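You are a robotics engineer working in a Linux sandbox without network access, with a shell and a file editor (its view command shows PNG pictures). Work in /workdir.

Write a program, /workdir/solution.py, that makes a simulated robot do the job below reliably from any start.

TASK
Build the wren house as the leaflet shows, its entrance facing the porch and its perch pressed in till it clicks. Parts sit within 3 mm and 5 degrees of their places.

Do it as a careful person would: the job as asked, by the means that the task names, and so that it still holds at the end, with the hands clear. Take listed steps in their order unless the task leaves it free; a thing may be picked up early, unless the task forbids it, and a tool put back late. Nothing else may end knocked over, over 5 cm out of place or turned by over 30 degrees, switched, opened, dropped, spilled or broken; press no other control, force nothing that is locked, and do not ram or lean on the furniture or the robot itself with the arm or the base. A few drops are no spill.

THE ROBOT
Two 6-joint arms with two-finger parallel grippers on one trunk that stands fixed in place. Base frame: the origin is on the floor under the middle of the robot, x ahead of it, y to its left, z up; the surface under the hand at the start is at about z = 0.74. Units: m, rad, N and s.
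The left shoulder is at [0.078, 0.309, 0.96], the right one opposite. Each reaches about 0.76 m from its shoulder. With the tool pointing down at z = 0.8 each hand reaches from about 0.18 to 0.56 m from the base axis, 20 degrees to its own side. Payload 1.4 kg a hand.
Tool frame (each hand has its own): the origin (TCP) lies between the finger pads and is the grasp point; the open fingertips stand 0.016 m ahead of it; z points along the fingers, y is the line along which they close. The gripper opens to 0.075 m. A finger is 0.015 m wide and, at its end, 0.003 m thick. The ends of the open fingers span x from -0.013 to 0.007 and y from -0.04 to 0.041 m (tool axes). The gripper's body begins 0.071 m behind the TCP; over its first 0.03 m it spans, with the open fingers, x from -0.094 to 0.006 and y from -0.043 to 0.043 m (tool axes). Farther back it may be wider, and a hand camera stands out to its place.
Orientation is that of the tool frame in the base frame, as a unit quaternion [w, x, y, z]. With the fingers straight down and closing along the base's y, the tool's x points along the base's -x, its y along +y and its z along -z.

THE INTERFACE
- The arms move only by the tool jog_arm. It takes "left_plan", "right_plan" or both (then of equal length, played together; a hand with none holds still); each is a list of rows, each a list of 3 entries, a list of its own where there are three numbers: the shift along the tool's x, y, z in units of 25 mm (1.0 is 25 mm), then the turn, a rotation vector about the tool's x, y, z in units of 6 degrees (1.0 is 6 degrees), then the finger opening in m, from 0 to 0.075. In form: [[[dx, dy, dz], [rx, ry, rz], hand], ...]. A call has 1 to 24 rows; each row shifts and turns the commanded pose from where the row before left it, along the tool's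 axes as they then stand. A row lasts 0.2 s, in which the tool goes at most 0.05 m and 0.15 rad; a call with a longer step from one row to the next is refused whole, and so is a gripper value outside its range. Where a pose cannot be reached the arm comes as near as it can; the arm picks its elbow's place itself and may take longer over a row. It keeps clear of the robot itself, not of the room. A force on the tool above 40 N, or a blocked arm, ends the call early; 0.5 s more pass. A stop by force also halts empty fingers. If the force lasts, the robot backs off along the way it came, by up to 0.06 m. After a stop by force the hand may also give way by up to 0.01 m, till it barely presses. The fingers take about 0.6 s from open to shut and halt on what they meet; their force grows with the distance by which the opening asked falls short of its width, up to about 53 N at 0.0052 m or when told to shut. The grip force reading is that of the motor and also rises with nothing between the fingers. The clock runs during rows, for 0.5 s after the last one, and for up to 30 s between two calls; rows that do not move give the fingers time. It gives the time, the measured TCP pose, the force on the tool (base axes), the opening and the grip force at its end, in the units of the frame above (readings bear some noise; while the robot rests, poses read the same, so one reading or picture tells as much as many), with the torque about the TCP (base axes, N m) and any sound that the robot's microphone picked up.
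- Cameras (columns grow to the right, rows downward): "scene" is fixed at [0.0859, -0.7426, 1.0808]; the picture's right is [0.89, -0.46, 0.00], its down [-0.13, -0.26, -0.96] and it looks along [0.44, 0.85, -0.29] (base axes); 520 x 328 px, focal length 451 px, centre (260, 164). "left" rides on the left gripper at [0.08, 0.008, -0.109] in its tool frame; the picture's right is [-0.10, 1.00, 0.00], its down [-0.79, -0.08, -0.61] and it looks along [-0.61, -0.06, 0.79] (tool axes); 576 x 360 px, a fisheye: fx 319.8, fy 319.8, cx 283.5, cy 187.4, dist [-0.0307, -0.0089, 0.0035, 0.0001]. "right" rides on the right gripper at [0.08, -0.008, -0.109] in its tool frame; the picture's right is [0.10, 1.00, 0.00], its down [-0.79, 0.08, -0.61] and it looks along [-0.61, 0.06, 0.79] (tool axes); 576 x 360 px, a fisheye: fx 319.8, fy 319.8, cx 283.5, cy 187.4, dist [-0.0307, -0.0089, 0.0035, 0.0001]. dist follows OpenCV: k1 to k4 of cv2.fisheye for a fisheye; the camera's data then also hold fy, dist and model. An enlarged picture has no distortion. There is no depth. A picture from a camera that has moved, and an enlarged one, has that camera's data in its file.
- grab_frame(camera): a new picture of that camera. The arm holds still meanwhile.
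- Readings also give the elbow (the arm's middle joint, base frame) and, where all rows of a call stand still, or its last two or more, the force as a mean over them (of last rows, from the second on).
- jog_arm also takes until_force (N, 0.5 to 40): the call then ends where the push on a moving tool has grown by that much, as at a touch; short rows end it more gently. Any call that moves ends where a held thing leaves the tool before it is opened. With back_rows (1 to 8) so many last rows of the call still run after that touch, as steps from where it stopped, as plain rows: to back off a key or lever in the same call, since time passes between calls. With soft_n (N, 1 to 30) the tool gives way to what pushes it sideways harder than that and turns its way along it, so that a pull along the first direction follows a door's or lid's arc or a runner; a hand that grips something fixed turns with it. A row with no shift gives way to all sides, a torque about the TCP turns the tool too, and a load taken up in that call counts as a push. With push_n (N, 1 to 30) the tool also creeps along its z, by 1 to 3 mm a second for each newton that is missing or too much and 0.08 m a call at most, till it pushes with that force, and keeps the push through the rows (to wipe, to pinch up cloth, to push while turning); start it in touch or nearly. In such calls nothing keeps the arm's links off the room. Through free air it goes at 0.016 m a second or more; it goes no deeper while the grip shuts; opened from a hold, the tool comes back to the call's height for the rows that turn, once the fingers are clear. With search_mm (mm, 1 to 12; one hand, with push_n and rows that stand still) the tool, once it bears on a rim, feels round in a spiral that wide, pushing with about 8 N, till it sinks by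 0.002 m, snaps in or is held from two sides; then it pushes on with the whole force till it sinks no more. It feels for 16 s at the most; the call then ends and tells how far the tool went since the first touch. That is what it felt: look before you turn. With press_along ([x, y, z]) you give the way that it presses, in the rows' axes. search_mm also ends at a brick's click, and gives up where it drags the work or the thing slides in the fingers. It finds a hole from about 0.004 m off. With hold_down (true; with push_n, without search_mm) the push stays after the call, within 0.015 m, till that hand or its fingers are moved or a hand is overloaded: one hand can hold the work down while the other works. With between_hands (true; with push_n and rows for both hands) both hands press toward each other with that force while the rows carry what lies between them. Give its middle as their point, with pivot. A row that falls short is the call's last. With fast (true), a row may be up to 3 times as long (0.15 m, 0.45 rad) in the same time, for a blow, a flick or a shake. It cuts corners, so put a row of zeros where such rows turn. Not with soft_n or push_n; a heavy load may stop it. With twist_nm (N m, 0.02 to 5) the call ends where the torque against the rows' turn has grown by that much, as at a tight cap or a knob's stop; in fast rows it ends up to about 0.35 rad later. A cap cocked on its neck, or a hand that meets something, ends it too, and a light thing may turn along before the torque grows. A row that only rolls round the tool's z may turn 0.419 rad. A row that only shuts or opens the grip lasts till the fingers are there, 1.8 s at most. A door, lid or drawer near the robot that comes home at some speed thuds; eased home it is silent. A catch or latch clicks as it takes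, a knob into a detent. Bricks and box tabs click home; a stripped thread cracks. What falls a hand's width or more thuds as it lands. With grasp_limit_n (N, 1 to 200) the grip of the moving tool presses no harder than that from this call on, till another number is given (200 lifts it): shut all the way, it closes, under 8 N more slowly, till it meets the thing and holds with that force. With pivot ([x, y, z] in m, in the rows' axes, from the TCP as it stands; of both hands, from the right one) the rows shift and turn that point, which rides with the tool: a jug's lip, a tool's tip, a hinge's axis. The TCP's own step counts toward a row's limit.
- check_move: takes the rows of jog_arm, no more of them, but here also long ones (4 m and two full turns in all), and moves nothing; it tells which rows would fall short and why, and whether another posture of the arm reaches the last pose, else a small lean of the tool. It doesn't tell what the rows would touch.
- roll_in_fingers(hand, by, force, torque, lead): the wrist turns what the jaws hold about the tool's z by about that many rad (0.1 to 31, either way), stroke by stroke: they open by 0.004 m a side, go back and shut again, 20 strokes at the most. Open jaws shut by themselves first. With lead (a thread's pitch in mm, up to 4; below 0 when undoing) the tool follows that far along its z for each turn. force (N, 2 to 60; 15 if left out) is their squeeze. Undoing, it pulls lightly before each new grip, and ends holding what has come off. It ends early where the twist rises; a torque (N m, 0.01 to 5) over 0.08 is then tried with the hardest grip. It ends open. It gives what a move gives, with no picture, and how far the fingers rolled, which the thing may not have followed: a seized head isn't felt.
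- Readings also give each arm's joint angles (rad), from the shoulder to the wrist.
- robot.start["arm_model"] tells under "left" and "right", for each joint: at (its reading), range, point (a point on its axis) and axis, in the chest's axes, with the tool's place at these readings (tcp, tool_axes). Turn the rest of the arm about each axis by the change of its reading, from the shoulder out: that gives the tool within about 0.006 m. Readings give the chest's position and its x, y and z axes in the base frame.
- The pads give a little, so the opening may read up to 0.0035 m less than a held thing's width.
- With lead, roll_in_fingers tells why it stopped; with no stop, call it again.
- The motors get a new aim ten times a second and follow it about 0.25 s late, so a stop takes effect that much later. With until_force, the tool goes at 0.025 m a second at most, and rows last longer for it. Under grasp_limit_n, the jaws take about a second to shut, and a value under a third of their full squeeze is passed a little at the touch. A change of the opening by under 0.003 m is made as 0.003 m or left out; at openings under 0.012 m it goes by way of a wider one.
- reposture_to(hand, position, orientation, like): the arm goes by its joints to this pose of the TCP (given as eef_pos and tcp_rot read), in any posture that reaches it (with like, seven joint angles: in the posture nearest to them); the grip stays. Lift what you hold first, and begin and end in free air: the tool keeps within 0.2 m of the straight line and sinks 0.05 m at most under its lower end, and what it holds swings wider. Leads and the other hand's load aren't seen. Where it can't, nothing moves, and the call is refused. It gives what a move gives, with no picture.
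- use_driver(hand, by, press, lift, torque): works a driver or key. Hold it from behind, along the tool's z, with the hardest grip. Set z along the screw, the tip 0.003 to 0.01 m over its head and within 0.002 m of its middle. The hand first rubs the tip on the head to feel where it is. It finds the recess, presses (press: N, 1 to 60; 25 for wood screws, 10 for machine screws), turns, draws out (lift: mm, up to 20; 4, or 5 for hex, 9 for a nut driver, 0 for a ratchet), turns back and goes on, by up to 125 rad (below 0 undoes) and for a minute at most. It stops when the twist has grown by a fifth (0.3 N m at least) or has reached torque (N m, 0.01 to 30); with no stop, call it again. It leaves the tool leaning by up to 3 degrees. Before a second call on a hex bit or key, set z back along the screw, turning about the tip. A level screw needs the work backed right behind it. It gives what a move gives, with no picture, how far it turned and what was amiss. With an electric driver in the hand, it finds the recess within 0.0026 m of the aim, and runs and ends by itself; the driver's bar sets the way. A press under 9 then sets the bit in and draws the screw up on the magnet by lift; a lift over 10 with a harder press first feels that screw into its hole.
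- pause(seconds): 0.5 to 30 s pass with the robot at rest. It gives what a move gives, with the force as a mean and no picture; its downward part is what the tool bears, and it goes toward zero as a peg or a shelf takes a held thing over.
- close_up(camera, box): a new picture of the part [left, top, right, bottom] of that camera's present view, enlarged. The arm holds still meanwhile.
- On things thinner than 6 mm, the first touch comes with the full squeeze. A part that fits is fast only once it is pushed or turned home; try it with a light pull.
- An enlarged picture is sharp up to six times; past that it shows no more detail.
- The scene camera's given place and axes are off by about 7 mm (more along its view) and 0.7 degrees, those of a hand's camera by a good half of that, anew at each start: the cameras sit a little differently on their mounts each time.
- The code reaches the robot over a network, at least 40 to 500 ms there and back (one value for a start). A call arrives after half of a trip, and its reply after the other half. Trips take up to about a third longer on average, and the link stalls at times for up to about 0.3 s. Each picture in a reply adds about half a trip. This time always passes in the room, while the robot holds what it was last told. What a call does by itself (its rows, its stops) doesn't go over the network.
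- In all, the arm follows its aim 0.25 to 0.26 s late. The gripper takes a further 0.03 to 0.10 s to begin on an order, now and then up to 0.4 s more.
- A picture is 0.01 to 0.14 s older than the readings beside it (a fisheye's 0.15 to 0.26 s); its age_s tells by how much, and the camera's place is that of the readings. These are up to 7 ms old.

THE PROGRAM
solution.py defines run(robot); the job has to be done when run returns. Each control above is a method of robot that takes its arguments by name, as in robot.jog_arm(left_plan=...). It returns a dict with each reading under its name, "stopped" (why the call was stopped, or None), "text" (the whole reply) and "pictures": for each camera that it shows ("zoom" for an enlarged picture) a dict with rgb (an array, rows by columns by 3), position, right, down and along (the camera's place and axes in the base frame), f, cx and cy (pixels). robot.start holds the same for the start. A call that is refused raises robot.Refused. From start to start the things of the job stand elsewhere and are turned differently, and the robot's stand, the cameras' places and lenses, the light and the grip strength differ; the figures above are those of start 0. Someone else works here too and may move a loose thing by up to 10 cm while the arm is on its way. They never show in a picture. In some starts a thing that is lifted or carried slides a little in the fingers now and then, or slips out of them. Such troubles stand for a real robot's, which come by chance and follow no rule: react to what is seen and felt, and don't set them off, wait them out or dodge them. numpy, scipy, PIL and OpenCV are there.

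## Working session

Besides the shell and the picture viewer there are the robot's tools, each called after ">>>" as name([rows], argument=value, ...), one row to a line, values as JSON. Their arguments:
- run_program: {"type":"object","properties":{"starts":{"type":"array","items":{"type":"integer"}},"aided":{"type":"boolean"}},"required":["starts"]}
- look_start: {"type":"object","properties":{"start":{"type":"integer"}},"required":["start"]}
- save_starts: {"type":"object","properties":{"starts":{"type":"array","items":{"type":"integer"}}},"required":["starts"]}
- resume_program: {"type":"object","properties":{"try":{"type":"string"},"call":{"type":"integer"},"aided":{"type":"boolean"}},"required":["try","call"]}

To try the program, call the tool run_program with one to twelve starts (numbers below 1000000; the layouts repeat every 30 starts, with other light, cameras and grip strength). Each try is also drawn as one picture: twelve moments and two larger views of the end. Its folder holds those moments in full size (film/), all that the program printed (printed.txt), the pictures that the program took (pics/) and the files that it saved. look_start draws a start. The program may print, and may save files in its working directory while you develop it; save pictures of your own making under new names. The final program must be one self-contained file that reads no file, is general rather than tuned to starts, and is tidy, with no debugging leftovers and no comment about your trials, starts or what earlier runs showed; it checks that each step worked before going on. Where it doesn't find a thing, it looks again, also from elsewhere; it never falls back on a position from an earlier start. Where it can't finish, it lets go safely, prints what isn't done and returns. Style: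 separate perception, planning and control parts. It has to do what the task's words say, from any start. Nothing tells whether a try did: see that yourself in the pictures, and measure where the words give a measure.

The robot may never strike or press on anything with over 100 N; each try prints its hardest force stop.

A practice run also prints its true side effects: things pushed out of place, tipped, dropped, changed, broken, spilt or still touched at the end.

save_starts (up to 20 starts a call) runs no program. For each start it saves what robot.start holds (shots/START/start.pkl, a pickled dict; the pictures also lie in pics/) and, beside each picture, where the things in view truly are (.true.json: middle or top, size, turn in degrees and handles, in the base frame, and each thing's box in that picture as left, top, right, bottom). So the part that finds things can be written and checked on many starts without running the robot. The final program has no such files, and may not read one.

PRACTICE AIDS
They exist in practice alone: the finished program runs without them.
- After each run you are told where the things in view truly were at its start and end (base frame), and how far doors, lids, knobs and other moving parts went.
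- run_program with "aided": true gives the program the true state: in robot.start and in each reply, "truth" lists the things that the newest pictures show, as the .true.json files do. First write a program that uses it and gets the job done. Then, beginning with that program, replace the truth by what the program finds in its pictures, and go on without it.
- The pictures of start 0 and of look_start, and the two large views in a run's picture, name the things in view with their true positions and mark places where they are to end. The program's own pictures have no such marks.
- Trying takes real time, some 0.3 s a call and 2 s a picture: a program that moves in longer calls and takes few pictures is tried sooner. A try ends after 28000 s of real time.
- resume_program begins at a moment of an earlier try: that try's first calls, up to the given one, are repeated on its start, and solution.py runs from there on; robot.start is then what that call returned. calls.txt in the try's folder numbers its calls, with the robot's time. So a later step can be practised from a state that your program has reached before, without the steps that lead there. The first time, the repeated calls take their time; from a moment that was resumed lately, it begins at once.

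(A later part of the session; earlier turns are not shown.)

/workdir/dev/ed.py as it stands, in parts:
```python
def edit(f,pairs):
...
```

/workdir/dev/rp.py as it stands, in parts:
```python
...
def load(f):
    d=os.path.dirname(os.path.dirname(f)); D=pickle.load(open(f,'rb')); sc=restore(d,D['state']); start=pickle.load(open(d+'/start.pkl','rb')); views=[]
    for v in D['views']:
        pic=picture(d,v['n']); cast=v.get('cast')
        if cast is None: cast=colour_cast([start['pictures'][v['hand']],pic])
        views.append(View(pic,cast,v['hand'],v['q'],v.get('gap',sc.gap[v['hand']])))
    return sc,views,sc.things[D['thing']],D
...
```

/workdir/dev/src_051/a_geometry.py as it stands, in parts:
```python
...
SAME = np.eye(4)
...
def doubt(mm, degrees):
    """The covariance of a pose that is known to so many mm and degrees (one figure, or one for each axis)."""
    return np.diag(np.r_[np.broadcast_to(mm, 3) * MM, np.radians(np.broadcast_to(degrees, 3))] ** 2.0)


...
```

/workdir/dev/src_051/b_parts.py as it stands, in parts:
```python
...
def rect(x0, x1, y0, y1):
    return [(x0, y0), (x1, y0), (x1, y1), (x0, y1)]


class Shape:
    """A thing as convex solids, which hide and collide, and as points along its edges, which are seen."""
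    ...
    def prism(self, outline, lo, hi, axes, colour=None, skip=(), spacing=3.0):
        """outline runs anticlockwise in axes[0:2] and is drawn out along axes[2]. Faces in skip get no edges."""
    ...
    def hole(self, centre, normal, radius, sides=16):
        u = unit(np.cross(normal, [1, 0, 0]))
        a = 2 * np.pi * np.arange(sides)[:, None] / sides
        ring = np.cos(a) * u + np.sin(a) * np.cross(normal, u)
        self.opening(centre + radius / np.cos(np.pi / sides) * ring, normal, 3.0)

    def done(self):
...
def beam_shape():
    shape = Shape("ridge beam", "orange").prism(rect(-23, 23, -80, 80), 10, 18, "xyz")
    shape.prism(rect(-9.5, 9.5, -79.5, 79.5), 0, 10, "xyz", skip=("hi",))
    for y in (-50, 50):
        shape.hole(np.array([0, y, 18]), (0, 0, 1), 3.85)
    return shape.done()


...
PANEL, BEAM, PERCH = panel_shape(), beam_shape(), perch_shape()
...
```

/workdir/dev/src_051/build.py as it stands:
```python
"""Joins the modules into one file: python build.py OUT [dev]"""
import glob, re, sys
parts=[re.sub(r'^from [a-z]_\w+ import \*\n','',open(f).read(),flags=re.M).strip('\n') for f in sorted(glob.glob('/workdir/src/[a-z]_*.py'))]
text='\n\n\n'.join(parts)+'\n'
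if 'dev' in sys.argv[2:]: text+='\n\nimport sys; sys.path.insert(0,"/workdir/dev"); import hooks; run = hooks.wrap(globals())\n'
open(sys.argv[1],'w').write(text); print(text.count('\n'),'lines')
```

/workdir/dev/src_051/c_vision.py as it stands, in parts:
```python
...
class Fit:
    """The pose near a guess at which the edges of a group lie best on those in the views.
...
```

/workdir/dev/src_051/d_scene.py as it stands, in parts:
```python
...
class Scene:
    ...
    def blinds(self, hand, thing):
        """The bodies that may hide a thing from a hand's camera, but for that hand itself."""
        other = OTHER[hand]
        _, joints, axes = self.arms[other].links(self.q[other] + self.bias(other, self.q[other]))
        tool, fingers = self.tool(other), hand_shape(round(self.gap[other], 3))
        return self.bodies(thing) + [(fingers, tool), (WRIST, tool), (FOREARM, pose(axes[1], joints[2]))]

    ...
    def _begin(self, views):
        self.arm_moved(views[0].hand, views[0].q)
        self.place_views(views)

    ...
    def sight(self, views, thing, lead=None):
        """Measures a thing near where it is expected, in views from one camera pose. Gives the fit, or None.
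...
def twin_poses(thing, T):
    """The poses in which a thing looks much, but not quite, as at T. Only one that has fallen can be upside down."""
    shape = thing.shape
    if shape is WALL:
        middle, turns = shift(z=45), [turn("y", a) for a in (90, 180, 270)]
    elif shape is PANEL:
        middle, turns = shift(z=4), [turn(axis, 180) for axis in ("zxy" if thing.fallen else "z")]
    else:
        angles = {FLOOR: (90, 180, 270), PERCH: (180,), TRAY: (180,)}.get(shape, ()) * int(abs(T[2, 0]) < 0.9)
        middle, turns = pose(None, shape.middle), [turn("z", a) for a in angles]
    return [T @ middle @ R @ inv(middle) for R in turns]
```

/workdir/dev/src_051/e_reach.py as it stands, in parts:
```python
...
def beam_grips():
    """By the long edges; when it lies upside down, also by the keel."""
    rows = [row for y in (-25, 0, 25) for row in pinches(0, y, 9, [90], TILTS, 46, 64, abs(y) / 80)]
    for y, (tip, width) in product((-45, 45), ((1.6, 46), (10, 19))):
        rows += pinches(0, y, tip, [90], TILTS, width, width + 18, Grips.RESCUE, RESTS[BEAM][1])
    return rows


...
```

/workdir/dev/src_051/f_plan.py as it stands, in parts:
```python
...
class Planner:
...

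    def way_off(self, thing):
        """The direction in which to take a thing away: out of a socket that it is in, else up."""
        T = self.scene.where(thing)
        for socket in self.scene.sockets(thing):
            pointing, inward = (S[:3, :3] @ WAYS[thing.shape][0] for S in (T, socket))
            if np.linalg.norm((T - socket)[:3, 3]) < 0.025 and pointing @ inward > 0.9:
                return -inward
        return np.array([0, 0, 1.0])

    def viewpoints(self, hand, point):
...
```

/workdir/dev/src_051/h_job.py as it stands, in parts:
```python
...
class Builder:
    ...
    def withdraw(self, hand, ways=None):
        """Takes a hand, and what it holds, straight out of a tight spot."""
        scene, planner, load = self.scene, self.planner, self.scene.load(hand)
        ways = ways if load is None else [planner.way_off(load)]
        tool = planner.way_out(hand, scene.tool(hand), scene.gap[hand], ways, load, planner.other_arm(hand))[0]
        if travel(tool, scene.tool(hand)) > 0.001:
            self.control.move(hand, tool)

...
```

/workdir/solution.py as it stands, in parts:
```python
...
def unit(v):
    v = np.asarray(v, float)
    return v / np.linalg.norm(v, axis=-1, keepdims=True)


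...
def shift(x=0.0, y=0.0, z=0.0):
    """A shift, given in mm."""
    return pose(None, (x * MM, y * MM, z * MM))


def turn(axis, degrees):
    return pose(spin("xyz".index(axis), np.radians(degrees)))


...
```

```bash
cd /workdir/dev; cat > t_keel2.py <<'EOF'
from rp import *
np.set_printoptions(precision=2,suppress=True,linewidth=200)
def beam(w,l=79.5,h=10):
    shape = Shape("ridge beam", "orange").prism(rect(-23, 23, -80, 80), 10, 18, "xyz")
    shape.prism(rect(-w/2, w/2, -l, l), 10-h, 10, "xyz", skip=("hi",))
    for y in (-50, 50):
        shape.hole(np.array([0, y, 18]), (0, 0, 1), 3.85); shape.hole(np.array([0, y, 10-h]), (0, 0, -1), 3.85)
    return shape.done()
opts=[(19,79.5),(22,78),(22,79.5),(21,79),(23,78),(19,78)]
bs=[beam(*o) for o in opts]
tot=np.zeros((len(opts),3)); N=0
for d in sorted(glob.glob('/workdir/runs/051_*')):
    for f in sorted(glob.glob(d+'/v/*_sight_10.pkl')):
        sc,views,th,D=load(f); sc._begin(views)
        if th.missing: continue
        g=sc.sight(views,th)
        if g is None: continue
        r=[]
        for b in bs:
            ft=Fit(views,[(b,SAME)],g.pose,doubt(2,1.5),sc.blinds(views[0].hand,th),7); r.append((ft.share,ft.count,ft.merit))
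        r=np.array(r); tot+=r; N+=1
        if np.ptp(r[:,2])>12: print(f[-32:],th.held,r[:,0],r[:,2].round())
print(opts); print(tot/N,N)
EOF
time python t_keel2.py
```

```text
/051_start340/v/061_sight_10.pkl False [0.9  0.93 0.9  0.91 0.92 0.9 ] [142. 164. 146. 151. 156. 148.]
/051_start340/v/067_sight_10.pkl True [0.88 0.96 0.91 0.9  0.95 0.95] [112. 181. 160. 157. 181. 138.]
/051_start340/v/069_sight_10.pkl True [0.88 0.95 0.9  0.87 0.95 0.95] [108. 178. 153. 109. 178. 136.]
/051_start340/v/071_sight_10.pkl False [0.89 0.95 0.89 0.89 0.96 0.95] [129. 157. 130. 129. 158. 156.]
/051_start342/v/069_sight_10.pkl True [0.89 0.93 0.86 0.89 0.93 0.93] [107. 124.  98. 111. 123. 123.]
/051_start342/v/071_sight_10.pkl True [0.87 0.93 0.85 0.89 0.93 0.93] [100. 120.  92. 108. 120. 121.]
/051_start342/v/073_sight_10.pkl False [0.76 0.8  0.76 0.77 0.8  0.8 ] [70. 88. 69. 75. 89. 87.]
/051_start351/v/067_sight_10.pkl False [0.89 0.91 0.9  0.89 0.89 0.89] [138. 156. 143. 140. 144. 143.]
/051_start351/v/068_sight_10.pkl True [0.92 0.94 0.93 0.94 0.93 0.92] [142. 152. 144. 148. 147. 140.]
/051_start351/v/069_sight_10.pkl True [0.88 0.95 0.88 0.89 0.94 0.95] [103. 129. 104. 105. 123. 128.]
/051_start351/v/070_sight_10.pkl True [0.91 0.93 0.9  0.91 0.92 0.89] [136. 144. 134. 138. 140. 130.]
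/051_start351/v/071_sight_10.pkl True [0.86 0.94 0.87 0.87 0.94 0.95] [ 93. 118.  93.  95. 119. 120.]
/051_start351/v/072_sight_10.pkl True [0.91 0.94 0.92 0.94 0.94 0.91] [138. 152. 141. 151. 152. 138.]
/051_start351/v/073_sight_10.pkl False [0.89 0.95 0.89 0.92 0.95 0.95] [130. 155. 128. 140. 153. 152.]
/051_start353/v/071_sight_10.pkl True [0.96 0.96 0.96 0.97 0.97 0.96] [138. 181. 181. 184. 188. 138.]
/051_start353/v/073_sight_10.pkl True [0.99 0.99 0.99 0.99 0.99 0.99] [150. 198. 197. 196. 196. 150.]
/051_start353/v/075_sight_10.pkl False [0.99 0.99 0.99 0.99 0.99 0.99] [166. 166. 166. 166. 208. 166.]
/051_start354/v/069_sight_10.pkl False [0.92 0.99 0.92 0.93 1.   0.99] [160. 188. 158. 164. 192. 187.]
/051_start354/v/071_sight_10.pkl True [0.75 0.77 0.7  0.75 0.76 0.73] [48. 54. 33. 48. 52. 43.]
/051_start354/v/073_sight_10.pkl True [0.77 0.84 0.72 0.77 0.81 0.8 ] [55. 76. 39. 55. 69. 62.]
/051_start354/v/075_sight_10.pkl False [0.8  0.85 0.77 0.82 0.85 0.81] [ 83. 102.  72.  90. 101.  86.]
/051_start356/v/066_sight_10.pkl False [0.94 0.9  0.89 0.88 0.88 0.85] [131. 122. 115. 113. 112. 102.]
/051_start356/v/068_sight_10.pkl True [0.92 0.98 0.94 0.93 0.98 0.99] [116. 184. 170. 121. 184. 136.]
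/051_start356/v/070_sight_10.pkl True [0.92 0.99 0.9  0.92 0.99 0.99] [112. 130. 106. 112. 131. 129.]
/051_start356/v/072_sight_10.pkl False [0.94 0.99 0.92 0.94 0.99 0.99] [143. 161. 137. 145. 162. 160.]
/051_start358/v/073_sight_10.pkl True [0.85 0.93 0.84 0.85 0.94 0.94] [ 91. 117.  88.  91. 120. 119.]
/051_start358/v/075_sight_10.pkl True [0.86 0.94 0.86 0.86 0.94 0.94] [ 93. 121.  94.  93. 119. 118.]
/051_start358/v/077_sight_10.pkl False [0.89 0.95 0.88 0.9  0.94 0.96] [126. 152. 122. 129. 148. 154.]
/051_start359/v/066_sight_10.pkl False [0.96 1.   0.96 0.99 0.98 0.97] [167. 186. 169. 182. 176. 174.]
/051_start359/v/067_sight_10.pkl False [0.9  1.   0.92 0.94 0.98 0.95] [152. 199. 163. 173. 190. 178.]
/051_start359/v/068_sight_10.pkl True [0.85 0.96 0.9  0.89 0.96 0.91] [121. 170. 142. 140. 169. 144.]
/051_start359/v/069_sight_10.pkl True [0.9  0.91 0.92 0.9  0.91 0.9 ] [117. 160. 164. 154. 162. 117.]
/051_start359/v/070_sight_10.pkl True [0.86 0.97 0.91 0.9  0.96 0.91] [126. 173. 147. 142. 171. 147.]
/051_start359/v/071_sight_10.pkl True [0.98 0.98 0.98 0.98 0.97 0.98] [146. 190. 190. 146. 186. 146.]
/051_start359/v/072_sight_10.pkl True [0.86 0.96 0.89 0.92 0.94 0.91] [124. 170. 140. 153. 159. 147.]
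/051_start362/v/064_sight_10.pkl False [0.9  0.92 0.9  0.91 0.91 0.9 ] [142. 159. 148. 151. 155. 145.]
/051_start362/v/065_sight_10.pkl True [0.89 0.92 0.89 0.92 0.91 0.9 ] [128. 145. 129. 140. 137. 131.]
/051_start362/v/066_sight_10.pkl True [0.86 0.94 0.85 0.87 0.94 0.94] [ 93. 121.  91.  95. 119. 120.]
/051_start362/v/067_sight_10.pkl True [0.9  0.94 0.9  0.94 0.91 0.91] [134. 152. 134. 147. 140. 138.]
/051_start362/v/068_sight_10.pkl True [0.86 0.94 0.85 0.86 0.94 0.94] [ 92. 120.  90.  92. 121. 116.]
/051_start362/v/069_sight_10.pkl True [0.9  0.93 0.92 0.92 0.93 0.91] [132. 150. 142. 142. 147. 136.]
/051_start362/v/070_sight_10.pkl False [0.89 0.96 0.89 0.91 0.96 0.96] [128. 156. 130. 136. 157. 155.]
/051_start363/v/068_sight_10.pkl True [0.9  0.97 0.91 0.93 0.96 0.93] [136. 168. 140. 150. 167. 151.]
/051_start363/v/069_sight_10.pkl True [0.69 0.76 0.76 0.75 0.71 0.69] [34. 81. 82. 78. 59. 34.]
/051_start363/v/070_sight_10.pkl True [0.9  0.97 0.91 0.93 0.96 0.93] [136. 168. 140. 150. 169. 150.]
/051_start363/v/071_sight_10.pkl True [0.71 0.77 0.77 0.72 0.77 0.71] [43. 87. 86. 62. 89. 43.]
/051_start363/v/072_sight_10.pkl True [0.88 0.95 0.88 0.91 0.94 0.91] [128. 157. 129. 142. 157. 141.]
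/051_start363/v/073_sight_10.pkl False [0.98 0.98 0.98 0.98 0.95 0.98] [162. 162. 162. 162. 190. 162.]
/051_start363/v/074_sight_10.pkl False [0.94 0.96 0.92 0.96 0.93 0.94] [154. 166. 149. 164. 154. 154.]
/051_start366/v/067_sight_10.pkl False [0.9  1.   0.89 0.91 0.97 0.94] [151. 195. 144. 154. 184. 166.]
/051_start366/v/069_sight_10.pkl True [0.86 0.94 0.85 0.88 0.93 0.94] [ 92. 119.  88. 100. 117. 118.]
/051_start366/v/071_sight_10.pkl True [0.84 0.9  0.82 0.85 0.9  0.91] [ 87. 110.  80.  92. 111. 111.]
/051_start366/v/073_sight_10.pkl False [0.88 0.94 0.88 0.9  0.94 0.94] [123. 146. 122. 128. 147. 145.]
/051_start368/v/075_sight_10.pkl True [0.78 0.78 0.81 0.82 0.71 0.78] [ 94.  93. 108. 110.  57.  89.]
/051_start368/v/077_sight_10.pkl True [0.8  0.81 0.82 0.81 0.78 0.79] [106. 105. 114. 109.  90.  97.]
/051_start368/v/079_sight_10.pkl False [0.88 0.89 0.9  0.88 0.89 0.88] [126. 160. 170. 119. 144. 119.]
[(19, 79.5), (22, 78), (22, 79.5), (21, 79), (23, 78), (19, 78)]
[[  0.93 145.68 128.62]
 [  0.95 153.47 142.18]
 [  0.93 150.31 132.68]
 [  0.94 149.26 133.52]
 [  0.95 153.54 140.84]
 [  0.95 147.37 134.36]] 111
real	0m16.073s
user	0m15.655s
sys	0m0.437s
```

```bash
cd /workdir/dev; cat > /tmp/e1.py <<'EOF'
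from ed import edit
edit('b_parts.py',[('''    shape.prism(rect(-9.5, 9.5, -79.5, 79.5), 0, 10, "xyz", skip=("hi",))
    for y in (-50, 50):
        shape.hole(np.array([0, y, 18]), (0, 0, 1), 3.85)
''','''    shape.prism(rect(-11, 11, -78, 78), 0, 10, "xyz", skip=("hi",))
    for y in (-50, 50):
        shape.hole(np.array([0, y, 18]), (0, 0, 1), 3.85)
        shape.hole(np.array([0, y, 0]), (0, 0, -1), 3.85)
''')])
edit('e_reach.py',[('(10, 19))','(10, 22))')])
edit('d_scene.py',[('''        middle, turns = shift(z=4), [turn(axis, 180) for axis in ("zxy" if thing.fallen else "z")]
''','''        middle, turns = shift(z=4), [turn(axis, 180) for axis in ("zxy" if thing.fallen else "z")]
    elif shape is BEAM:
        middle, turns = shift(z=14), [turn("y", 180)] * thing.fallen
''')])
edit('f_plan.py',[('''    def way_off(self, thing):
        """The direction in which to take a thing away: out of a socket that it is in, else up."""''','''    def ways_off(self, thing):
        """The directions in which to take a thing away: out of its socket, else up; if it fell, also at a slant."""'''),
('''                return -inward
        return np.array([0, 0, 1.0])
''','''                return [-inward]
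        return [(0, 0, 1)] + [unit((x, y, 1)) for x, y in ((1, 0), (0, 1), (0, -1), (-1, 0))] * thing.fallen
''')])
edit('h_job.py',[('[planner.way_off(load)]','planner.ways_off(load)')])
EOF
PYTHONPATH=$PYTHONPATH:/workdir/dev python /tmp/e1.py; cd ../src; python build.py ../solution.py dev; cd ../dev; cat mock2.py | head -60; sed -n 330,650p ../src/f_plan.py
```

```text
2869 lines
import sys
args=sys.argv[1:]; sys.argv=sys.argv[:1]
exec(open('mock.py').read())
def trace(name):
    f=getattr(Builder,name)
    def g(self,*a,**k):
        d=[]
        for x in a:
            if isinstance(x,Thing): d.append(x.shape.name+str((self.scene.where(x)[:3,3]*1e3).round()))
            if isinstance(x,Grip): d.append(x.hand+str(np.r_[twist_of(x.tool)[:3]*1e3,np.degrees(twist_of(x.tool)[3:])].round()))
        print('   ',name,*d); return f(self,*a,**k)
    setattr(Builder,name,g)
for n in ('take','lay_down','deliver','release'): trace(n)
for LAY in [int(a) for a in args]:
    m=Mock(LAY); t0=time.time(); b=Builder(m); b.build(); print(LAY,'left',[s.name for s in b.left_to_do()],'sim %.0f calls %d pics %d cpu %.0f'%(m.t,m.calls,m.pics,time.time()-t0),flush=True)

        def scatter(tool):
            covariance = np.linalg.inv(known + scene.promise(hand, tool, part))
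            slopes = [across @ carry_over(pose(None, lead))[:3] for lead in leads]
            return np.sqrt(max(np.trace(J @ covariance @ J.T) for J in slopes))

        tools = self.viewpoints(hand, apply(scene.where(part), leads.mean(0)))[:30]
        return tools[np.argsort([scatter(tool) * (1 + 0.01 * k) for k, tool in enumerate(tools)])]

    # ---- taking and placing

    def picking(self, shape, T, bodies):
        """For each hand, like turn and grip, the cost of taking a part that lies at T."""
        grips = GRIPS[shape]
        tools = T @ LIKE_TURNS[shape][:, None] @ grips.entries
        return np.array([self.rate(hand, tools, LIFT @ tools, grips.openings, bodies) for hand in HANDS]) + grips.costs

    def take_costs(self, part, *gone):
        """The costs of picking a part where it lies, once these other things are out of the way."""
        return self.picking(part.shape, self.scene.where(part), self.scene.bodies(part, *gone))

    def grips_on(self, part, costs):
        """Of the cheapest grips on a part by these costs, those to which there is a straight way in."""
        for arm, turned, index in list(cheapest(costs))[:25]:
            grip = Grip.listed(HANDS[arm], GRIPS[part.shape], index, LIKE_TURNS[part.shape][turned])
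            if self.way_out(grip.hand, self.scene.where(part) @ grip.entry, grip.opening)[1] > 0.005:
                yield grip

    def placing(self, hand, part, places, tools, widths):
        """For each seat in these places and each of these grips, the cost of putting a part in."""
        house, (seats, hovers) = self.scene.site, place_poses(part.shape, places)
        bodies = self.scene.bodies(part)
        costs = self.rate(hand, house @ seats[:, None] @ tools, house @ hovers[:, None] @ tools, let_go(widths), bodies)
        return costs + (self.backing_costs(hand, house, bodies).min() if part.shape is PERCH else 0)

    def place_costs(self, part, place):
        """For each hand and grip, the cost of putting a part into a place."""
        grips = GRIPS[part.shape]
        return np.array([self.placing(hand, part, [place], grips.tools, grips.widths).min(0) for hand in HANDS])

    def seat(self, part, place):
        """The best seat in a place for a part as it is held, in the floor's frame, or None."""
        costs = self.placing(part.on, part, [place], inv(part.local)[None], self.scene.gap[part.on])
        return place_poses(part.shape, [place])[0][np.argmin(costs)] if costs.min() < 3 * FAILURE else None

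    def errand(self, shape):
        """The loose part of that shape to take next (one that has fallen first), its place, and a grip; None for the
        grip if no such part can be taken."""
        places, loose = self.scene.free_places(shape), [part for part in self.scene.loose(shape) if not part.missing]
        takes, puts = [self.take_costs(part) for part in loose], [self.place_costs(loose[0], place) for place in places]
        table = np.array([[min((take + put[:, None]).min(), take.min() + put.min() + DETOUR, 99) for put in puts]
                          for take in takes])
        orders = permutations(range(len(places)), len(loose))
        order = min(orders, key=lambda order: table[range(len(loose)), order].sum())
        ranks = sorted(range(len(loose)), key=lambda k: (not loose[k].fallen, table[k, order[k]]))
        for k in ranks:
            grip = self.first_grip(loose[k], takes[k], puts[order[k]])
            if grip is not None:
                return loose[k], places[order[k]], grip
        return loose[ranks[0]], places[order[ranks[0]]], None

    def first_grip(self, part, take, put):
        """Given the costs of picking and of placing a part: a grip that can put it in, else one from which it can be
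        taken anew, else None."""
        handed = np.minimum(put[::-1].min(1), DETOUR)[:, None, None]
        for costs, change in ((take + put[:, None], None), (take, self.stopover), (take + handed, self.meeting)):
            for grip in self.grips_on(part, costs):
                if change is None or change(part, put, grip) is not None:
                    return grip
        return None

    def obstacle(self, part):
        """Another loose part without which this one could be taken, and a grip on it; or None."""
        for other in self.scene.parts:
            if other is not part and other.on is None and not other.missing:
                if np.isfinite(self.take_costs(part, other)).sum() > np.isfinite(self.take_costs(part)).sum() + 2:
                    for grip in self.grips_on(other, self.take_costs(other)):
                        return other, grip
        return None

    def inset(self, points):
        """How far points lie inside of the part of the bench that is known to be there: that among the things on it."""
        things = [thing for thing in (self.scene.rack, self.scene.tray, self.scene.leaflet) if thing.local is not None]
        edges = ConvexHull(np.vstack([apply(thing.local, thing.shape.vertices)[:, :2] for thing in things])).equations
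        return -(points @ edges[:, :2].T + edges[:, 2]).max(-1)

    def open_spots(self, shape, rest, margin, bodies, step, degrees):
        """Poses in which a shape would lie, as rest does, on the bench or the tray with a margin all round."""
        scene = self.scene
        spots = flat_poses(np.mgrid[0.2:0.6:step, -0.45:0.48:step, 0:6.28:np.radians(degrees)].reshape(3, -1).T) @ rest
        spots[:, 2, 3] += [(BENCH if shape is FLOOR else scene.support(p)) * MM for p, in apply(spots, [shape.middle])]
        skin = apply(spots, shape.skin[::2])
        inside = self.inset(skin[..., :2]).min(1) > (-0.03 if shape is FLOOR else margin)
        spots, skin = spots[inside], skin[inside]
        if shape is not FLOOR:
            rim = clearance(skin, 0, [body for body in bodies if body[0] is BORDER], margin) >= margin / 2
            spots, skin, bodies = spots[rim], skin[rim], [body for body in bodies if body[0] not in (TRAY, BORDER)]
        return spots[clearance(skin, 0, bodies, margin) >= margin]

    def stopover(self, part, put, held):
        """Where a part that is held with this grip is best laid to be taken anew, given its place_costs; or None."""
        shape, grips, bodies = part.shape, GRIPS[part.shape], self.scene.bodies(part)
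        rest, likes = RESTS[shape][0], LIKE_TURNS[shape]

        def depths(tools, gaps):
            """For each like turn and each grip, how far the hand would reach below the surface."""
            centres = hand_centres((rest @ likes[:, None] @ tools).reshape(-1, 4, 4), np.tile(gaps, len(likes)))
            return (HAND_RADII - centres[..., 2]).max(1).reshape(len(likes), -1)

        def strains(arm, tools, fit):
            tools, costs = spots[:, None] @ (likes[:, None] @ tools)[fit], np.full((len(spots),) + fit.shape, np.inf)
            costs[:, fit] = self.strain(arm, tools, LIFT @ tools)
            return costs

        depth, fit = depths(held.tool[None], [let_go(held.width)]), depths(grips.tools, grips.openings) < 0.001
        if depth.min() > 0.005:
            return None
        spots = self.open_spots(shape, turn("z", self.random.uniform(0, 30)) @ rest, 0.025, bodies, 0.035, 30)
        retakes = np.stack([strains(arm, grips.tools, fit) for arm in HANDS], 1)
        onward = (3 * retakes + grips.costs + put[:, None]).min((1, 2, 3))
        onward += 2 * np.linalg.norm(spots[:, :3, 3] - self.scene.where(part)[:3, 3], axis=1)
        costs = strains(held.hand, held.tool[None], depth < 0.005) + 200 * np.maximum(depth, 0) + onward[:, None, None]
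        for k, turned, _ in list(cheapest(costs))[:60]:
            T = pose(None, (0, 0, max(depth[turned, 0], 0))) @ spots[k] @ likes[turned]
            tool = (T @ held.tool)[None]
            if (np.isfinite(self.rate(held.hand, tool, LIFT @ tool, let_go(held.width), bodies)).all()
                    and np.isfinite(self.picking(shape, spots[k], bodies) + put[:, None]).any()):
                return T
        return None

    def meeting(self, part, put, held):
        """A pose in mid-air for a part that is held with this grip, and the other hand's grip on it there: one that
        can put it in, given its place_costs, or else any. None if there is none."""
        shape, grips, bodies, taker = part.shape, GRIPS[part.shape], self.scene.bodies(part), OTHER[held.hand]
        giver, options = hand_centres(held.tool[None], let_go(held.width))[0], []
        costs = np.tile(np.minimum(put[HANDS.index(taker)], 3 * DETOUR) + grips.costs, (len(LIKE_TURNS[shape]), 1))
        for turned, index in cheapest(costs):
            grip = Grip.listed(taker, grips, index, LIKE_TURNS[shape][turned])
            distances = cdist(hand_centres(grip.tool[None], grip.opening)[0], giver) - HAND_RADII[:, None] - HAND_RADII
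            if distances.min() > 0.012 and len(options) < 24:
                options.append((grip, costs[turned, index]))
        if not options:
            return None
        x = self.random.uniform((0.27, -0.16, 0.92, -np.pi, -1.6, -1.6), (0.45, 0.16, 1.06, np.pi, 1.6, 1.6), (4000, 6))
        poses = np.tile(SAME, (len(x), 1, 1))
        poses[:, :3, :3] = spin(1, x[:, 5]) @ spin(0, x[:, 4]) @ spin(2, x[:, 3]) @ (DOWN @ inv(held.tool))[:3, :3]
        poses[:, :3, 3] = x[:, :3] - poses[:, :3, :3] @ shape.middle

        def strain(grip):
            return self.strain(grip.hand, poses @ grip.tool, poses @ grip.tool @ shift(z=-60))

        costs = np.array([3 * strain(grip) + cost for grip, cost in options]) + 3 * strain(held)
        for k, row in list(cheapest(costs))[:80]:
            T, grip = poses[row], options[k][0]
            rooms = [self.room(a.hand, T @ a.tool @ np.array([SAME, shift(z=-60)]), a.opening, bodies,
                               other=self.other_arm(a.hand, T @ b.tool, b.opening))
                     for a, b in ((held, grip), (grip, held))]
            if np.min(rooms) > 0.01 and clearance(apply(T[None], shape.skin), 0, bodies + FURNITURE) >= 0.02:
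                return T, replace(grip, entry=grip.tool)
        return None

    def refuge(self, part):
        """An open spot on which a held part can be set down as it is, or else hanging from the hand; or None."""
        scene, bodies = self.scene, self.scene.bodies(part)
        for T, margin in product((scene.where(part), DOWN @ part.local), (0.055, 0.025, 0.008)):
            spots = self.open_spots(part.shape, set_on_level(part.shape, pose(T[:3, :3])), margin, bodies, 0.035, 30)
            tools = spots @ inv(part.local)
            for k, in cheapest(self.rate(part.on, tools, LIFT @ tools, let_go(scene.gap[part.on]), bodies)):
                return spots[k]
        return None

    def backing_costs(self, hand, house, bodies, other=None):
        tools, hovers = (house @ shift(y=back) @ BACKINGS for back in (5, 25))
        return self.rate(OTHER[hand], tools, hovers, 0.0, bodies, other) + 1 + BACKINGS[:, 1, 2]

    def backing(self, hand, tool):
        """In the floor's frame, the best pose for the other hand to back the house while this one is at tool."""
        costs = self.backing_costs(hand, self.scene.site, self.scene.bodies(), self.other_arm(OTHER[hand], tool))
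        if not np.isfinite(costs).any():
            raise Setback("the other hand cannot back the house")
        return BACKINGS[np.argmin(costs)]

    # ---- the house's site

    def steps_left(self):
        """For each shape with loose parts, and each of its free places: the tool poses, in the floor's frame, that put
        a part in and hover before that; the openings after; for each hand and part the costs of getting those grips."""
        scene, steps = self.scene, {}
        for shape in PLACES:
            grips, later = GRIPS[shape], LEAFLET_ORDER[LEAFLET_ORDER.index(shape):]
            gone = [part for part in scene.parts if part.shape not in later]
            takes = [np.zeros((2, len(grips.costs))) if part.missing else
                     self.take_costs(part, scene.house, *gone).min(1) for part in scene.loose(shape)]
            for place in scene.free_places(shape):
                tools, hovers = ((T[:, None] @ grips.tools).reshape(-1, 4, 4) for T in place_poses(shape, [place]))
                index = np.arange(len(tools)) % len(grips.tools)
                built = [body for body in finished_house(*later[later.count(shape):]) if body[1] is not place]
                keep = clearance(hand_centres(tools, let_go(grips.widths[index])), HAND_RADII, built) > 0.001
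                keep &= (hand_centres(tools, 0.0)[..., 2] - HAND_RADII).min(1) > -0.018
                keep &= grips.costs[index] < grips.RESCUE
                getting = np.minimum(np.stack(takes, 1), DETOUR * (3 if shape in BOARDS else 1) + grips.costs)
                step = tools[keep], hovers[keep], let_go(grips.widths[index[keep]]), getting[..., index[keep]]
                steps.setdefault(shape, []).append(step)
        return steps

    def site_costs(self, sites, steps, thorough):
        """For each pose of the floor, the cost of these steps; unless thorough, regardless of what is in the way."""
        scene, total = self.scene, np.zeros(len(sites))
        bodies = scene.bodies(scene.house, *scene.parts)
        for shape, places in steps.items():
            table = []
            for tools, hovers, gaps, getting in places:
                tools, hovers, row = sites[:, None] @ tools, sites[:, None] @ hovers, []
                for hand, gets in zip(HANDS, getting):
                    put = self.rate(hand, tools, hovers, gaps, bodies) if thorough else self.strain(hand, tools, hovers)
                    if shape is PERCH and thorough:
                        put += self.backing_costs(hand, sites[:, None], bodies).min(1, keepdims=True)
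                    row.append((put + gets[:, None]).min(2))
                table.append(np.min(row, axis=0))
            orders = permutations(range(len(table)))
            total += np.min([sum(costs[k] for costs, k in zip(table, order)) for order in orders], axis=0)
        return total

    def sites(self):
        """Poses for the floor from which the house can be built, even if it ends a little off them, the best first.
        None stands for staying put."""
        scene, steps = self.scene, self.steps_left()
        now, bodies = scene.site, scene.bodies(scene.house)
        sites = self.open_spots(FLOOR, RESTS[FLOOR][0], 0.018, bodies, 0.025, 15)
        sites = np.concatenate([now[None], sites[clearance(apply(sites, [(0, 0, 0.1)]), 0.12, FURNITURE[:1]) > 0]])
        moves = np.array([0] + [0.6 + apart(now, site)[0] / 400 + apart(now, site)[1] / 300 for site in sites[1:]])
        bounds, costs = self.site_costs(sites, steps, False) + moves, np.full(len(sites), np.inf)
        order = [k for k, in cheapest(bounds)]
        for first in range(0, len(order), 20):
            rows = order[first:first + 20]
            if bounds[rows[0]] > np.sort(costs)[min(2, len(costs) - 1)]:
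                break
            near = self.site_costs((sites[rows] @ NEAR_SITES[:, None]).reshape(-1, 4, 4), steps, True)
            near = near.reshape(-1, len(rows))
            costs[rows] = np.minimum(near, near[0] + 6).mean(0) + moves[rows]
        return [sites[k] if k else None for k, in cheapest(costs)]

    def can_build(self):
        """Whether the steps that are left can be done with the house where it is."""
        return np.isfinite(self.site_costs(self.scene.site[None], self.steps_left(), True)[0])

    # ---- sliding things

    def slide(self, site):
        """A grip on the floor, and the poses through which it slides the floor as far as it can toward a site."""
        sliding, grips, options = Sliding(self.scene), GRIPS[FLOOR], []
        path = sliding.path(site, self.random)
        tools, standing = path[:, None] @ grips.tools, [body for body in self.scene.bodies() if body[0] is not FLOOR]
        for hand, first in zip(HANDS, self.picking(FLOOR, sliding.now, standing)):
            costs = self.rate(hand, tools, LIFT @ tools, grips.openings, sliding.bodies)
            costs[0] = first[0]
            costs = np.maximum.accumulate(costs)
            for index in np.flatnonzero(np.isfinite(costs[1])):
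                count = np.isfinite(costs[:, index]).sum()
                options.append((-count, costs[0, index] + costs[count - 1, index], hand, index))
        if not options:
            raise Setback("no hand can slide the floor")
        count, _, hand, index = min(options)
        return Grip.listed(hand, grips, index), path[1:-count]

    def landings(self, part, way):
        """Lengths by which a part can be pushed in a level direction, each with the pose in which it would then lie."""
        scene, shape, now, bodies = self.scene, part.shape, self.scene.where(part), self.scene.bodies(part)
        up = max((now[:3, :3] @ rest[2, :3] for rest in RESTS[shape]), key=lambda up: up[2])
        level = set_on_level(shape, pose(rot(np.cross(up, (0, 0, 1))) @ now[:3, :3], now[:3, 3]))
        middle = apply(now, shape.middle)
        for length in (0.025, 0.05, 0.075, 0.1):
            push, spot = pose(None, length * way), middle + length * way
            lying = shift(z=scene.support(spot)) @ push @ level
            room = clearance(apply(shift(z=3) @ np.array([lying, push @ now]), shape.skin), 0, bodies)
            if (room.max() < -0.003 or scene.support(spot) > scene.support(middle)
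                    or self.inset(spot[:2]) < min(0.03, self.inset(middle[:2]))):
                return
            if room[0] > 0:
                yield length, lying

    def pushers(self, part, heading):
        """Tool poses with both fingertips just behind a part as seen along a heading, and the opening between them."""
        scene, now = self.scene, self.scene.where(part)
        frame = pose(None, apply(now, part.shape.middle) * [1, 1, 0]) @ turn("z", heading)
        skin = apply(inv(frame) @ now, part.shape.points) / MM
        gap = min(np.ptp(skin[:, 1]) / 2, 36)
        skin = skin[np.abs(skin[:, 1]) < gap / 2 + 6]
        rear = skin[:, 0].min()
        tip = scene.support(apply(frame, ((rear - 12) * MM, 0, 0))) + 3.5
        tilts = (-30, -10, 10, 30) if skin[skin[:, 0] < rear + 8, 2].max() > tip + 3 else ()
        return [frame @ row[0] for row in pinches(rear - 12, 0, tip, (0, 180), tilts, gap, gap)], gap * MM

    def nudge(self, part):
        """For a part that cannot be taken, a grip beside it and the shift that pushes it to where many grips can."""
        scene, bodies, options = self.scene, self.scene.bodies(part), []
        for heading in np.arange(0, 360, 20) + self.random.uniform(0, 20):
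            way, (tools, gap) = turn("z", heading)[:3, 0], self.pushers(part, heading)
            if not tools:
                continue
            tools = np.array(tools)
            costs = np.array([self.rate(hand, tools, LIFT @ tools, gap, scene.bodies()) for hand in HANDS])
            for length, lying in self.landings(part, way):
                push = pose(None, (length + 0.012) * way)
                ends = push @ tools
                costs = np.maximum(costs, [self.rate(hand, ends, LIFT @ ends, gap, bodies) for hand in HANDS])
                if np.isinf(costs).all():
                    break
                choice = np.exp(Grips.RESCUE - self.picking(part.shape, lying, bodies)).clip(0, 1).sum()
                arm, index = next(cheapest(costs))
                tool = inv(scene.where(part)) @ tools[index]
                cost = costs.min() + 15 * length - np.log(choice + 1e-3)
                options.append((cost, Grip(HANDS[arm], tool, tool, gap, gap), push))
        if not options:
            raise Setback(f"the {part.shape.name} can be neither taken nor pushed")
        return min(options, key=lambda option: option[0])[1:]
```

```bash
cd /workdir/dev; cat t_stock.py; (time python t_stock.py 051_start340 051_start351 051_start359 051_start363 2>&1 | tail -30) & (time python mock2.py 0 1 2 3 2>&1 | grep -v "^    ") ; wait
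```

```text
"""Offline survey test: python t_stock.py RUNPREFIX ..."""
from rp import *
import study
def survey_views(d):
    st=pickle.load(open(d+'/start.pkl','rb'))
    arms={h:Kinematics(st,h) for h in HANDS}; X0={h:inv(read_pose(st,h))@camera_of(st['pictures'][h]) for h in HANDS}
    sc=Scene(arms,X0,{h:View(st['pictures'][h],(0,0),h,None,0.075) for h in HANDS}); files=[f for f in sorted(glob.glob(d+'/pics/*.png'),key=lambda f:int(os.path.basename(f).split('_')[0])) if not os.path.basename(f).startswith('000')]
    sc.gap={h:0.075 for h in HANDS}
    V=[];ff=[];hand=None;first={h:[st['pictures'][h]] for h in HANDS}; done=set()
    for n,f in enumerate(files,1):
        if len(V)==6 and 'zoom' not in f or len(V)==6 and hand in done: break
        p=picture(d,n)
        if 'zoom' not in f: hand='left' if 'left' in f else 'right'
        if len(first[hand])<4: first[hand].append(p)
        v=View(p,colour_cast(first[hand]),hand,arms[hand].inverse(camera_of(p)@inv(X0[hand]))[0],0.075); sc.arm_moved(hand,v.q)
        if 'zoom' in f:
            ff.append(sc.find_fingers(v))
            if ff[-1]: done.add(hand)
        else: V.append(v)
    return sc,V,ff
def report(sc,lay):
    B=study.truth_bodies(study.L[lay]); out=''; worst=0
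    for th in [sc.house,sc.rack,sc.tray]+sc.parts[4:]:
        if th.local is None: out+=f' {th.shape.name[:2]}:NONE'; continue
        e=min((mmdeg(twist_of(T@S@inv(sc.where(th)))*[0,0,0,1,1,1]+np.r_[(T@S)[:3,3]-sc.where(th)[:3,3],0,0,0]) for sh,T in B if sh is th.shape for S in (LIKE_TURNS[sh] if sh in LIKE_TURNS else [SAME])),key=np.linalg.norm)
        if th.shape is PERCH: e=np.r_[apply([T for sh,T in B if sh is PERCH][0],PERCH.middle)-apply(sc.where(th),PERCH.middle),0,0,0]*1e3
        out+=' %s:%s'%(th.shape.name[:2],','.join('%d'%x for x in np.round(e[[0,1,2,5]])))+('!' if np.linalg.norm(e[:3])>30 or np.linalg.norm(e[3:])>9 else '')
    return out+('' if sc.leaflet.local is not None else ' le:NONE')
if __name__=='__main__':
    ds=[d for a in sys.argv[1:] for d in sorted(glob.glob('/workdir/runs/'+a+'*'))]
    for d in ds:
        t0=time.time(); sc,V,ff=survey_views(d); fits=[]
        for name in('sight','search','search_wide'):
            def wrap(f):
                def g(*a,**k): r=f(*a,**k); fits.append(r); return r
                return g
            setattr(sc,name,wrap(getattr(sc,name)))
        sc.take_stock(V)
        print(d[14:],''.join('FT'[f] for f in ff),report(sc,int(d.split('start')[1])%30),'%.0fs'%(time.time()-t0),flush=True)
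    if len(ds)==1: snaps.mont([draw(v,fits) for v in V],'/tmp/m.png',3,1)
051_start340 TT  fl:10,-15,0,-2 ra:20,-17,0,-2 tr:-6,-15,0,-2 ro:-8,-19,0,-3 ro:-2,-17,0,-2 ri:-3,-12,0,-3 pe:-10,-12,0,0 14s
051_start351 TT  fl:7,-7,0,-2 ra:14,-10,0,-2 tr:-3,-7,0,-1 ro:0,-8,0,-2 ro:-5,-6,0,-2 ri:-1,-5,0,-1 pe:-2,-5,0,0 15s
051_start359 TT  fl:1,-5,0,-1 ra:5,-6,0,-1 tr:-3,-5,1,-1 ro:-4,-4,0,-1 ro:-2,-5,0,-1 ri:-3,-3,0,-1 pe:-4,-3,0,0 12s
051_start363 TT  fl:3,-14,0,-1 ra:12,-15,0,-2 tr:-6,-12,0,-2 ro:-3,-14,0,-2 ro:-9,-13,0,-1 ri:-4,-9,0,-2 pe:-4,-12,0,0 14s
The house is built, and the perch has clicked.
0 left [] sim 478 calls 254 pics 98 cpu 42
The house is built, and the perch has clicked.
1 left [] sim 427 calls 221 pics 93 cpu 25
The house is built, and the perch has clicked.
2 left [] sim 419 calls 227 pics 90 cpu 38
The house is built, and the perch has clicked.
3 left [] sim 465 calls 253 pics 95 cpu 22
real	0m56.407s
user	1m1.698s
sys	0m0.122s

real	2m7.615s
user	2m5.408s
sys	0m2.243s
```

```bash
cd /workdir; cp -r src dev/src_053; cat dev/DROP.off; mv dev/DROP.off dev/DROP; ls dev/KEEP; df -h /workdir | tail -1
```

```text
{"plain gable":0.25,"entrance gable":0.25,"wall":0.2,"roof panel":0.3,"ridge beam":0.35,"perch":0.4}
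dev/KEEP
/dev/vda        252G   14G   68G  17% /
```

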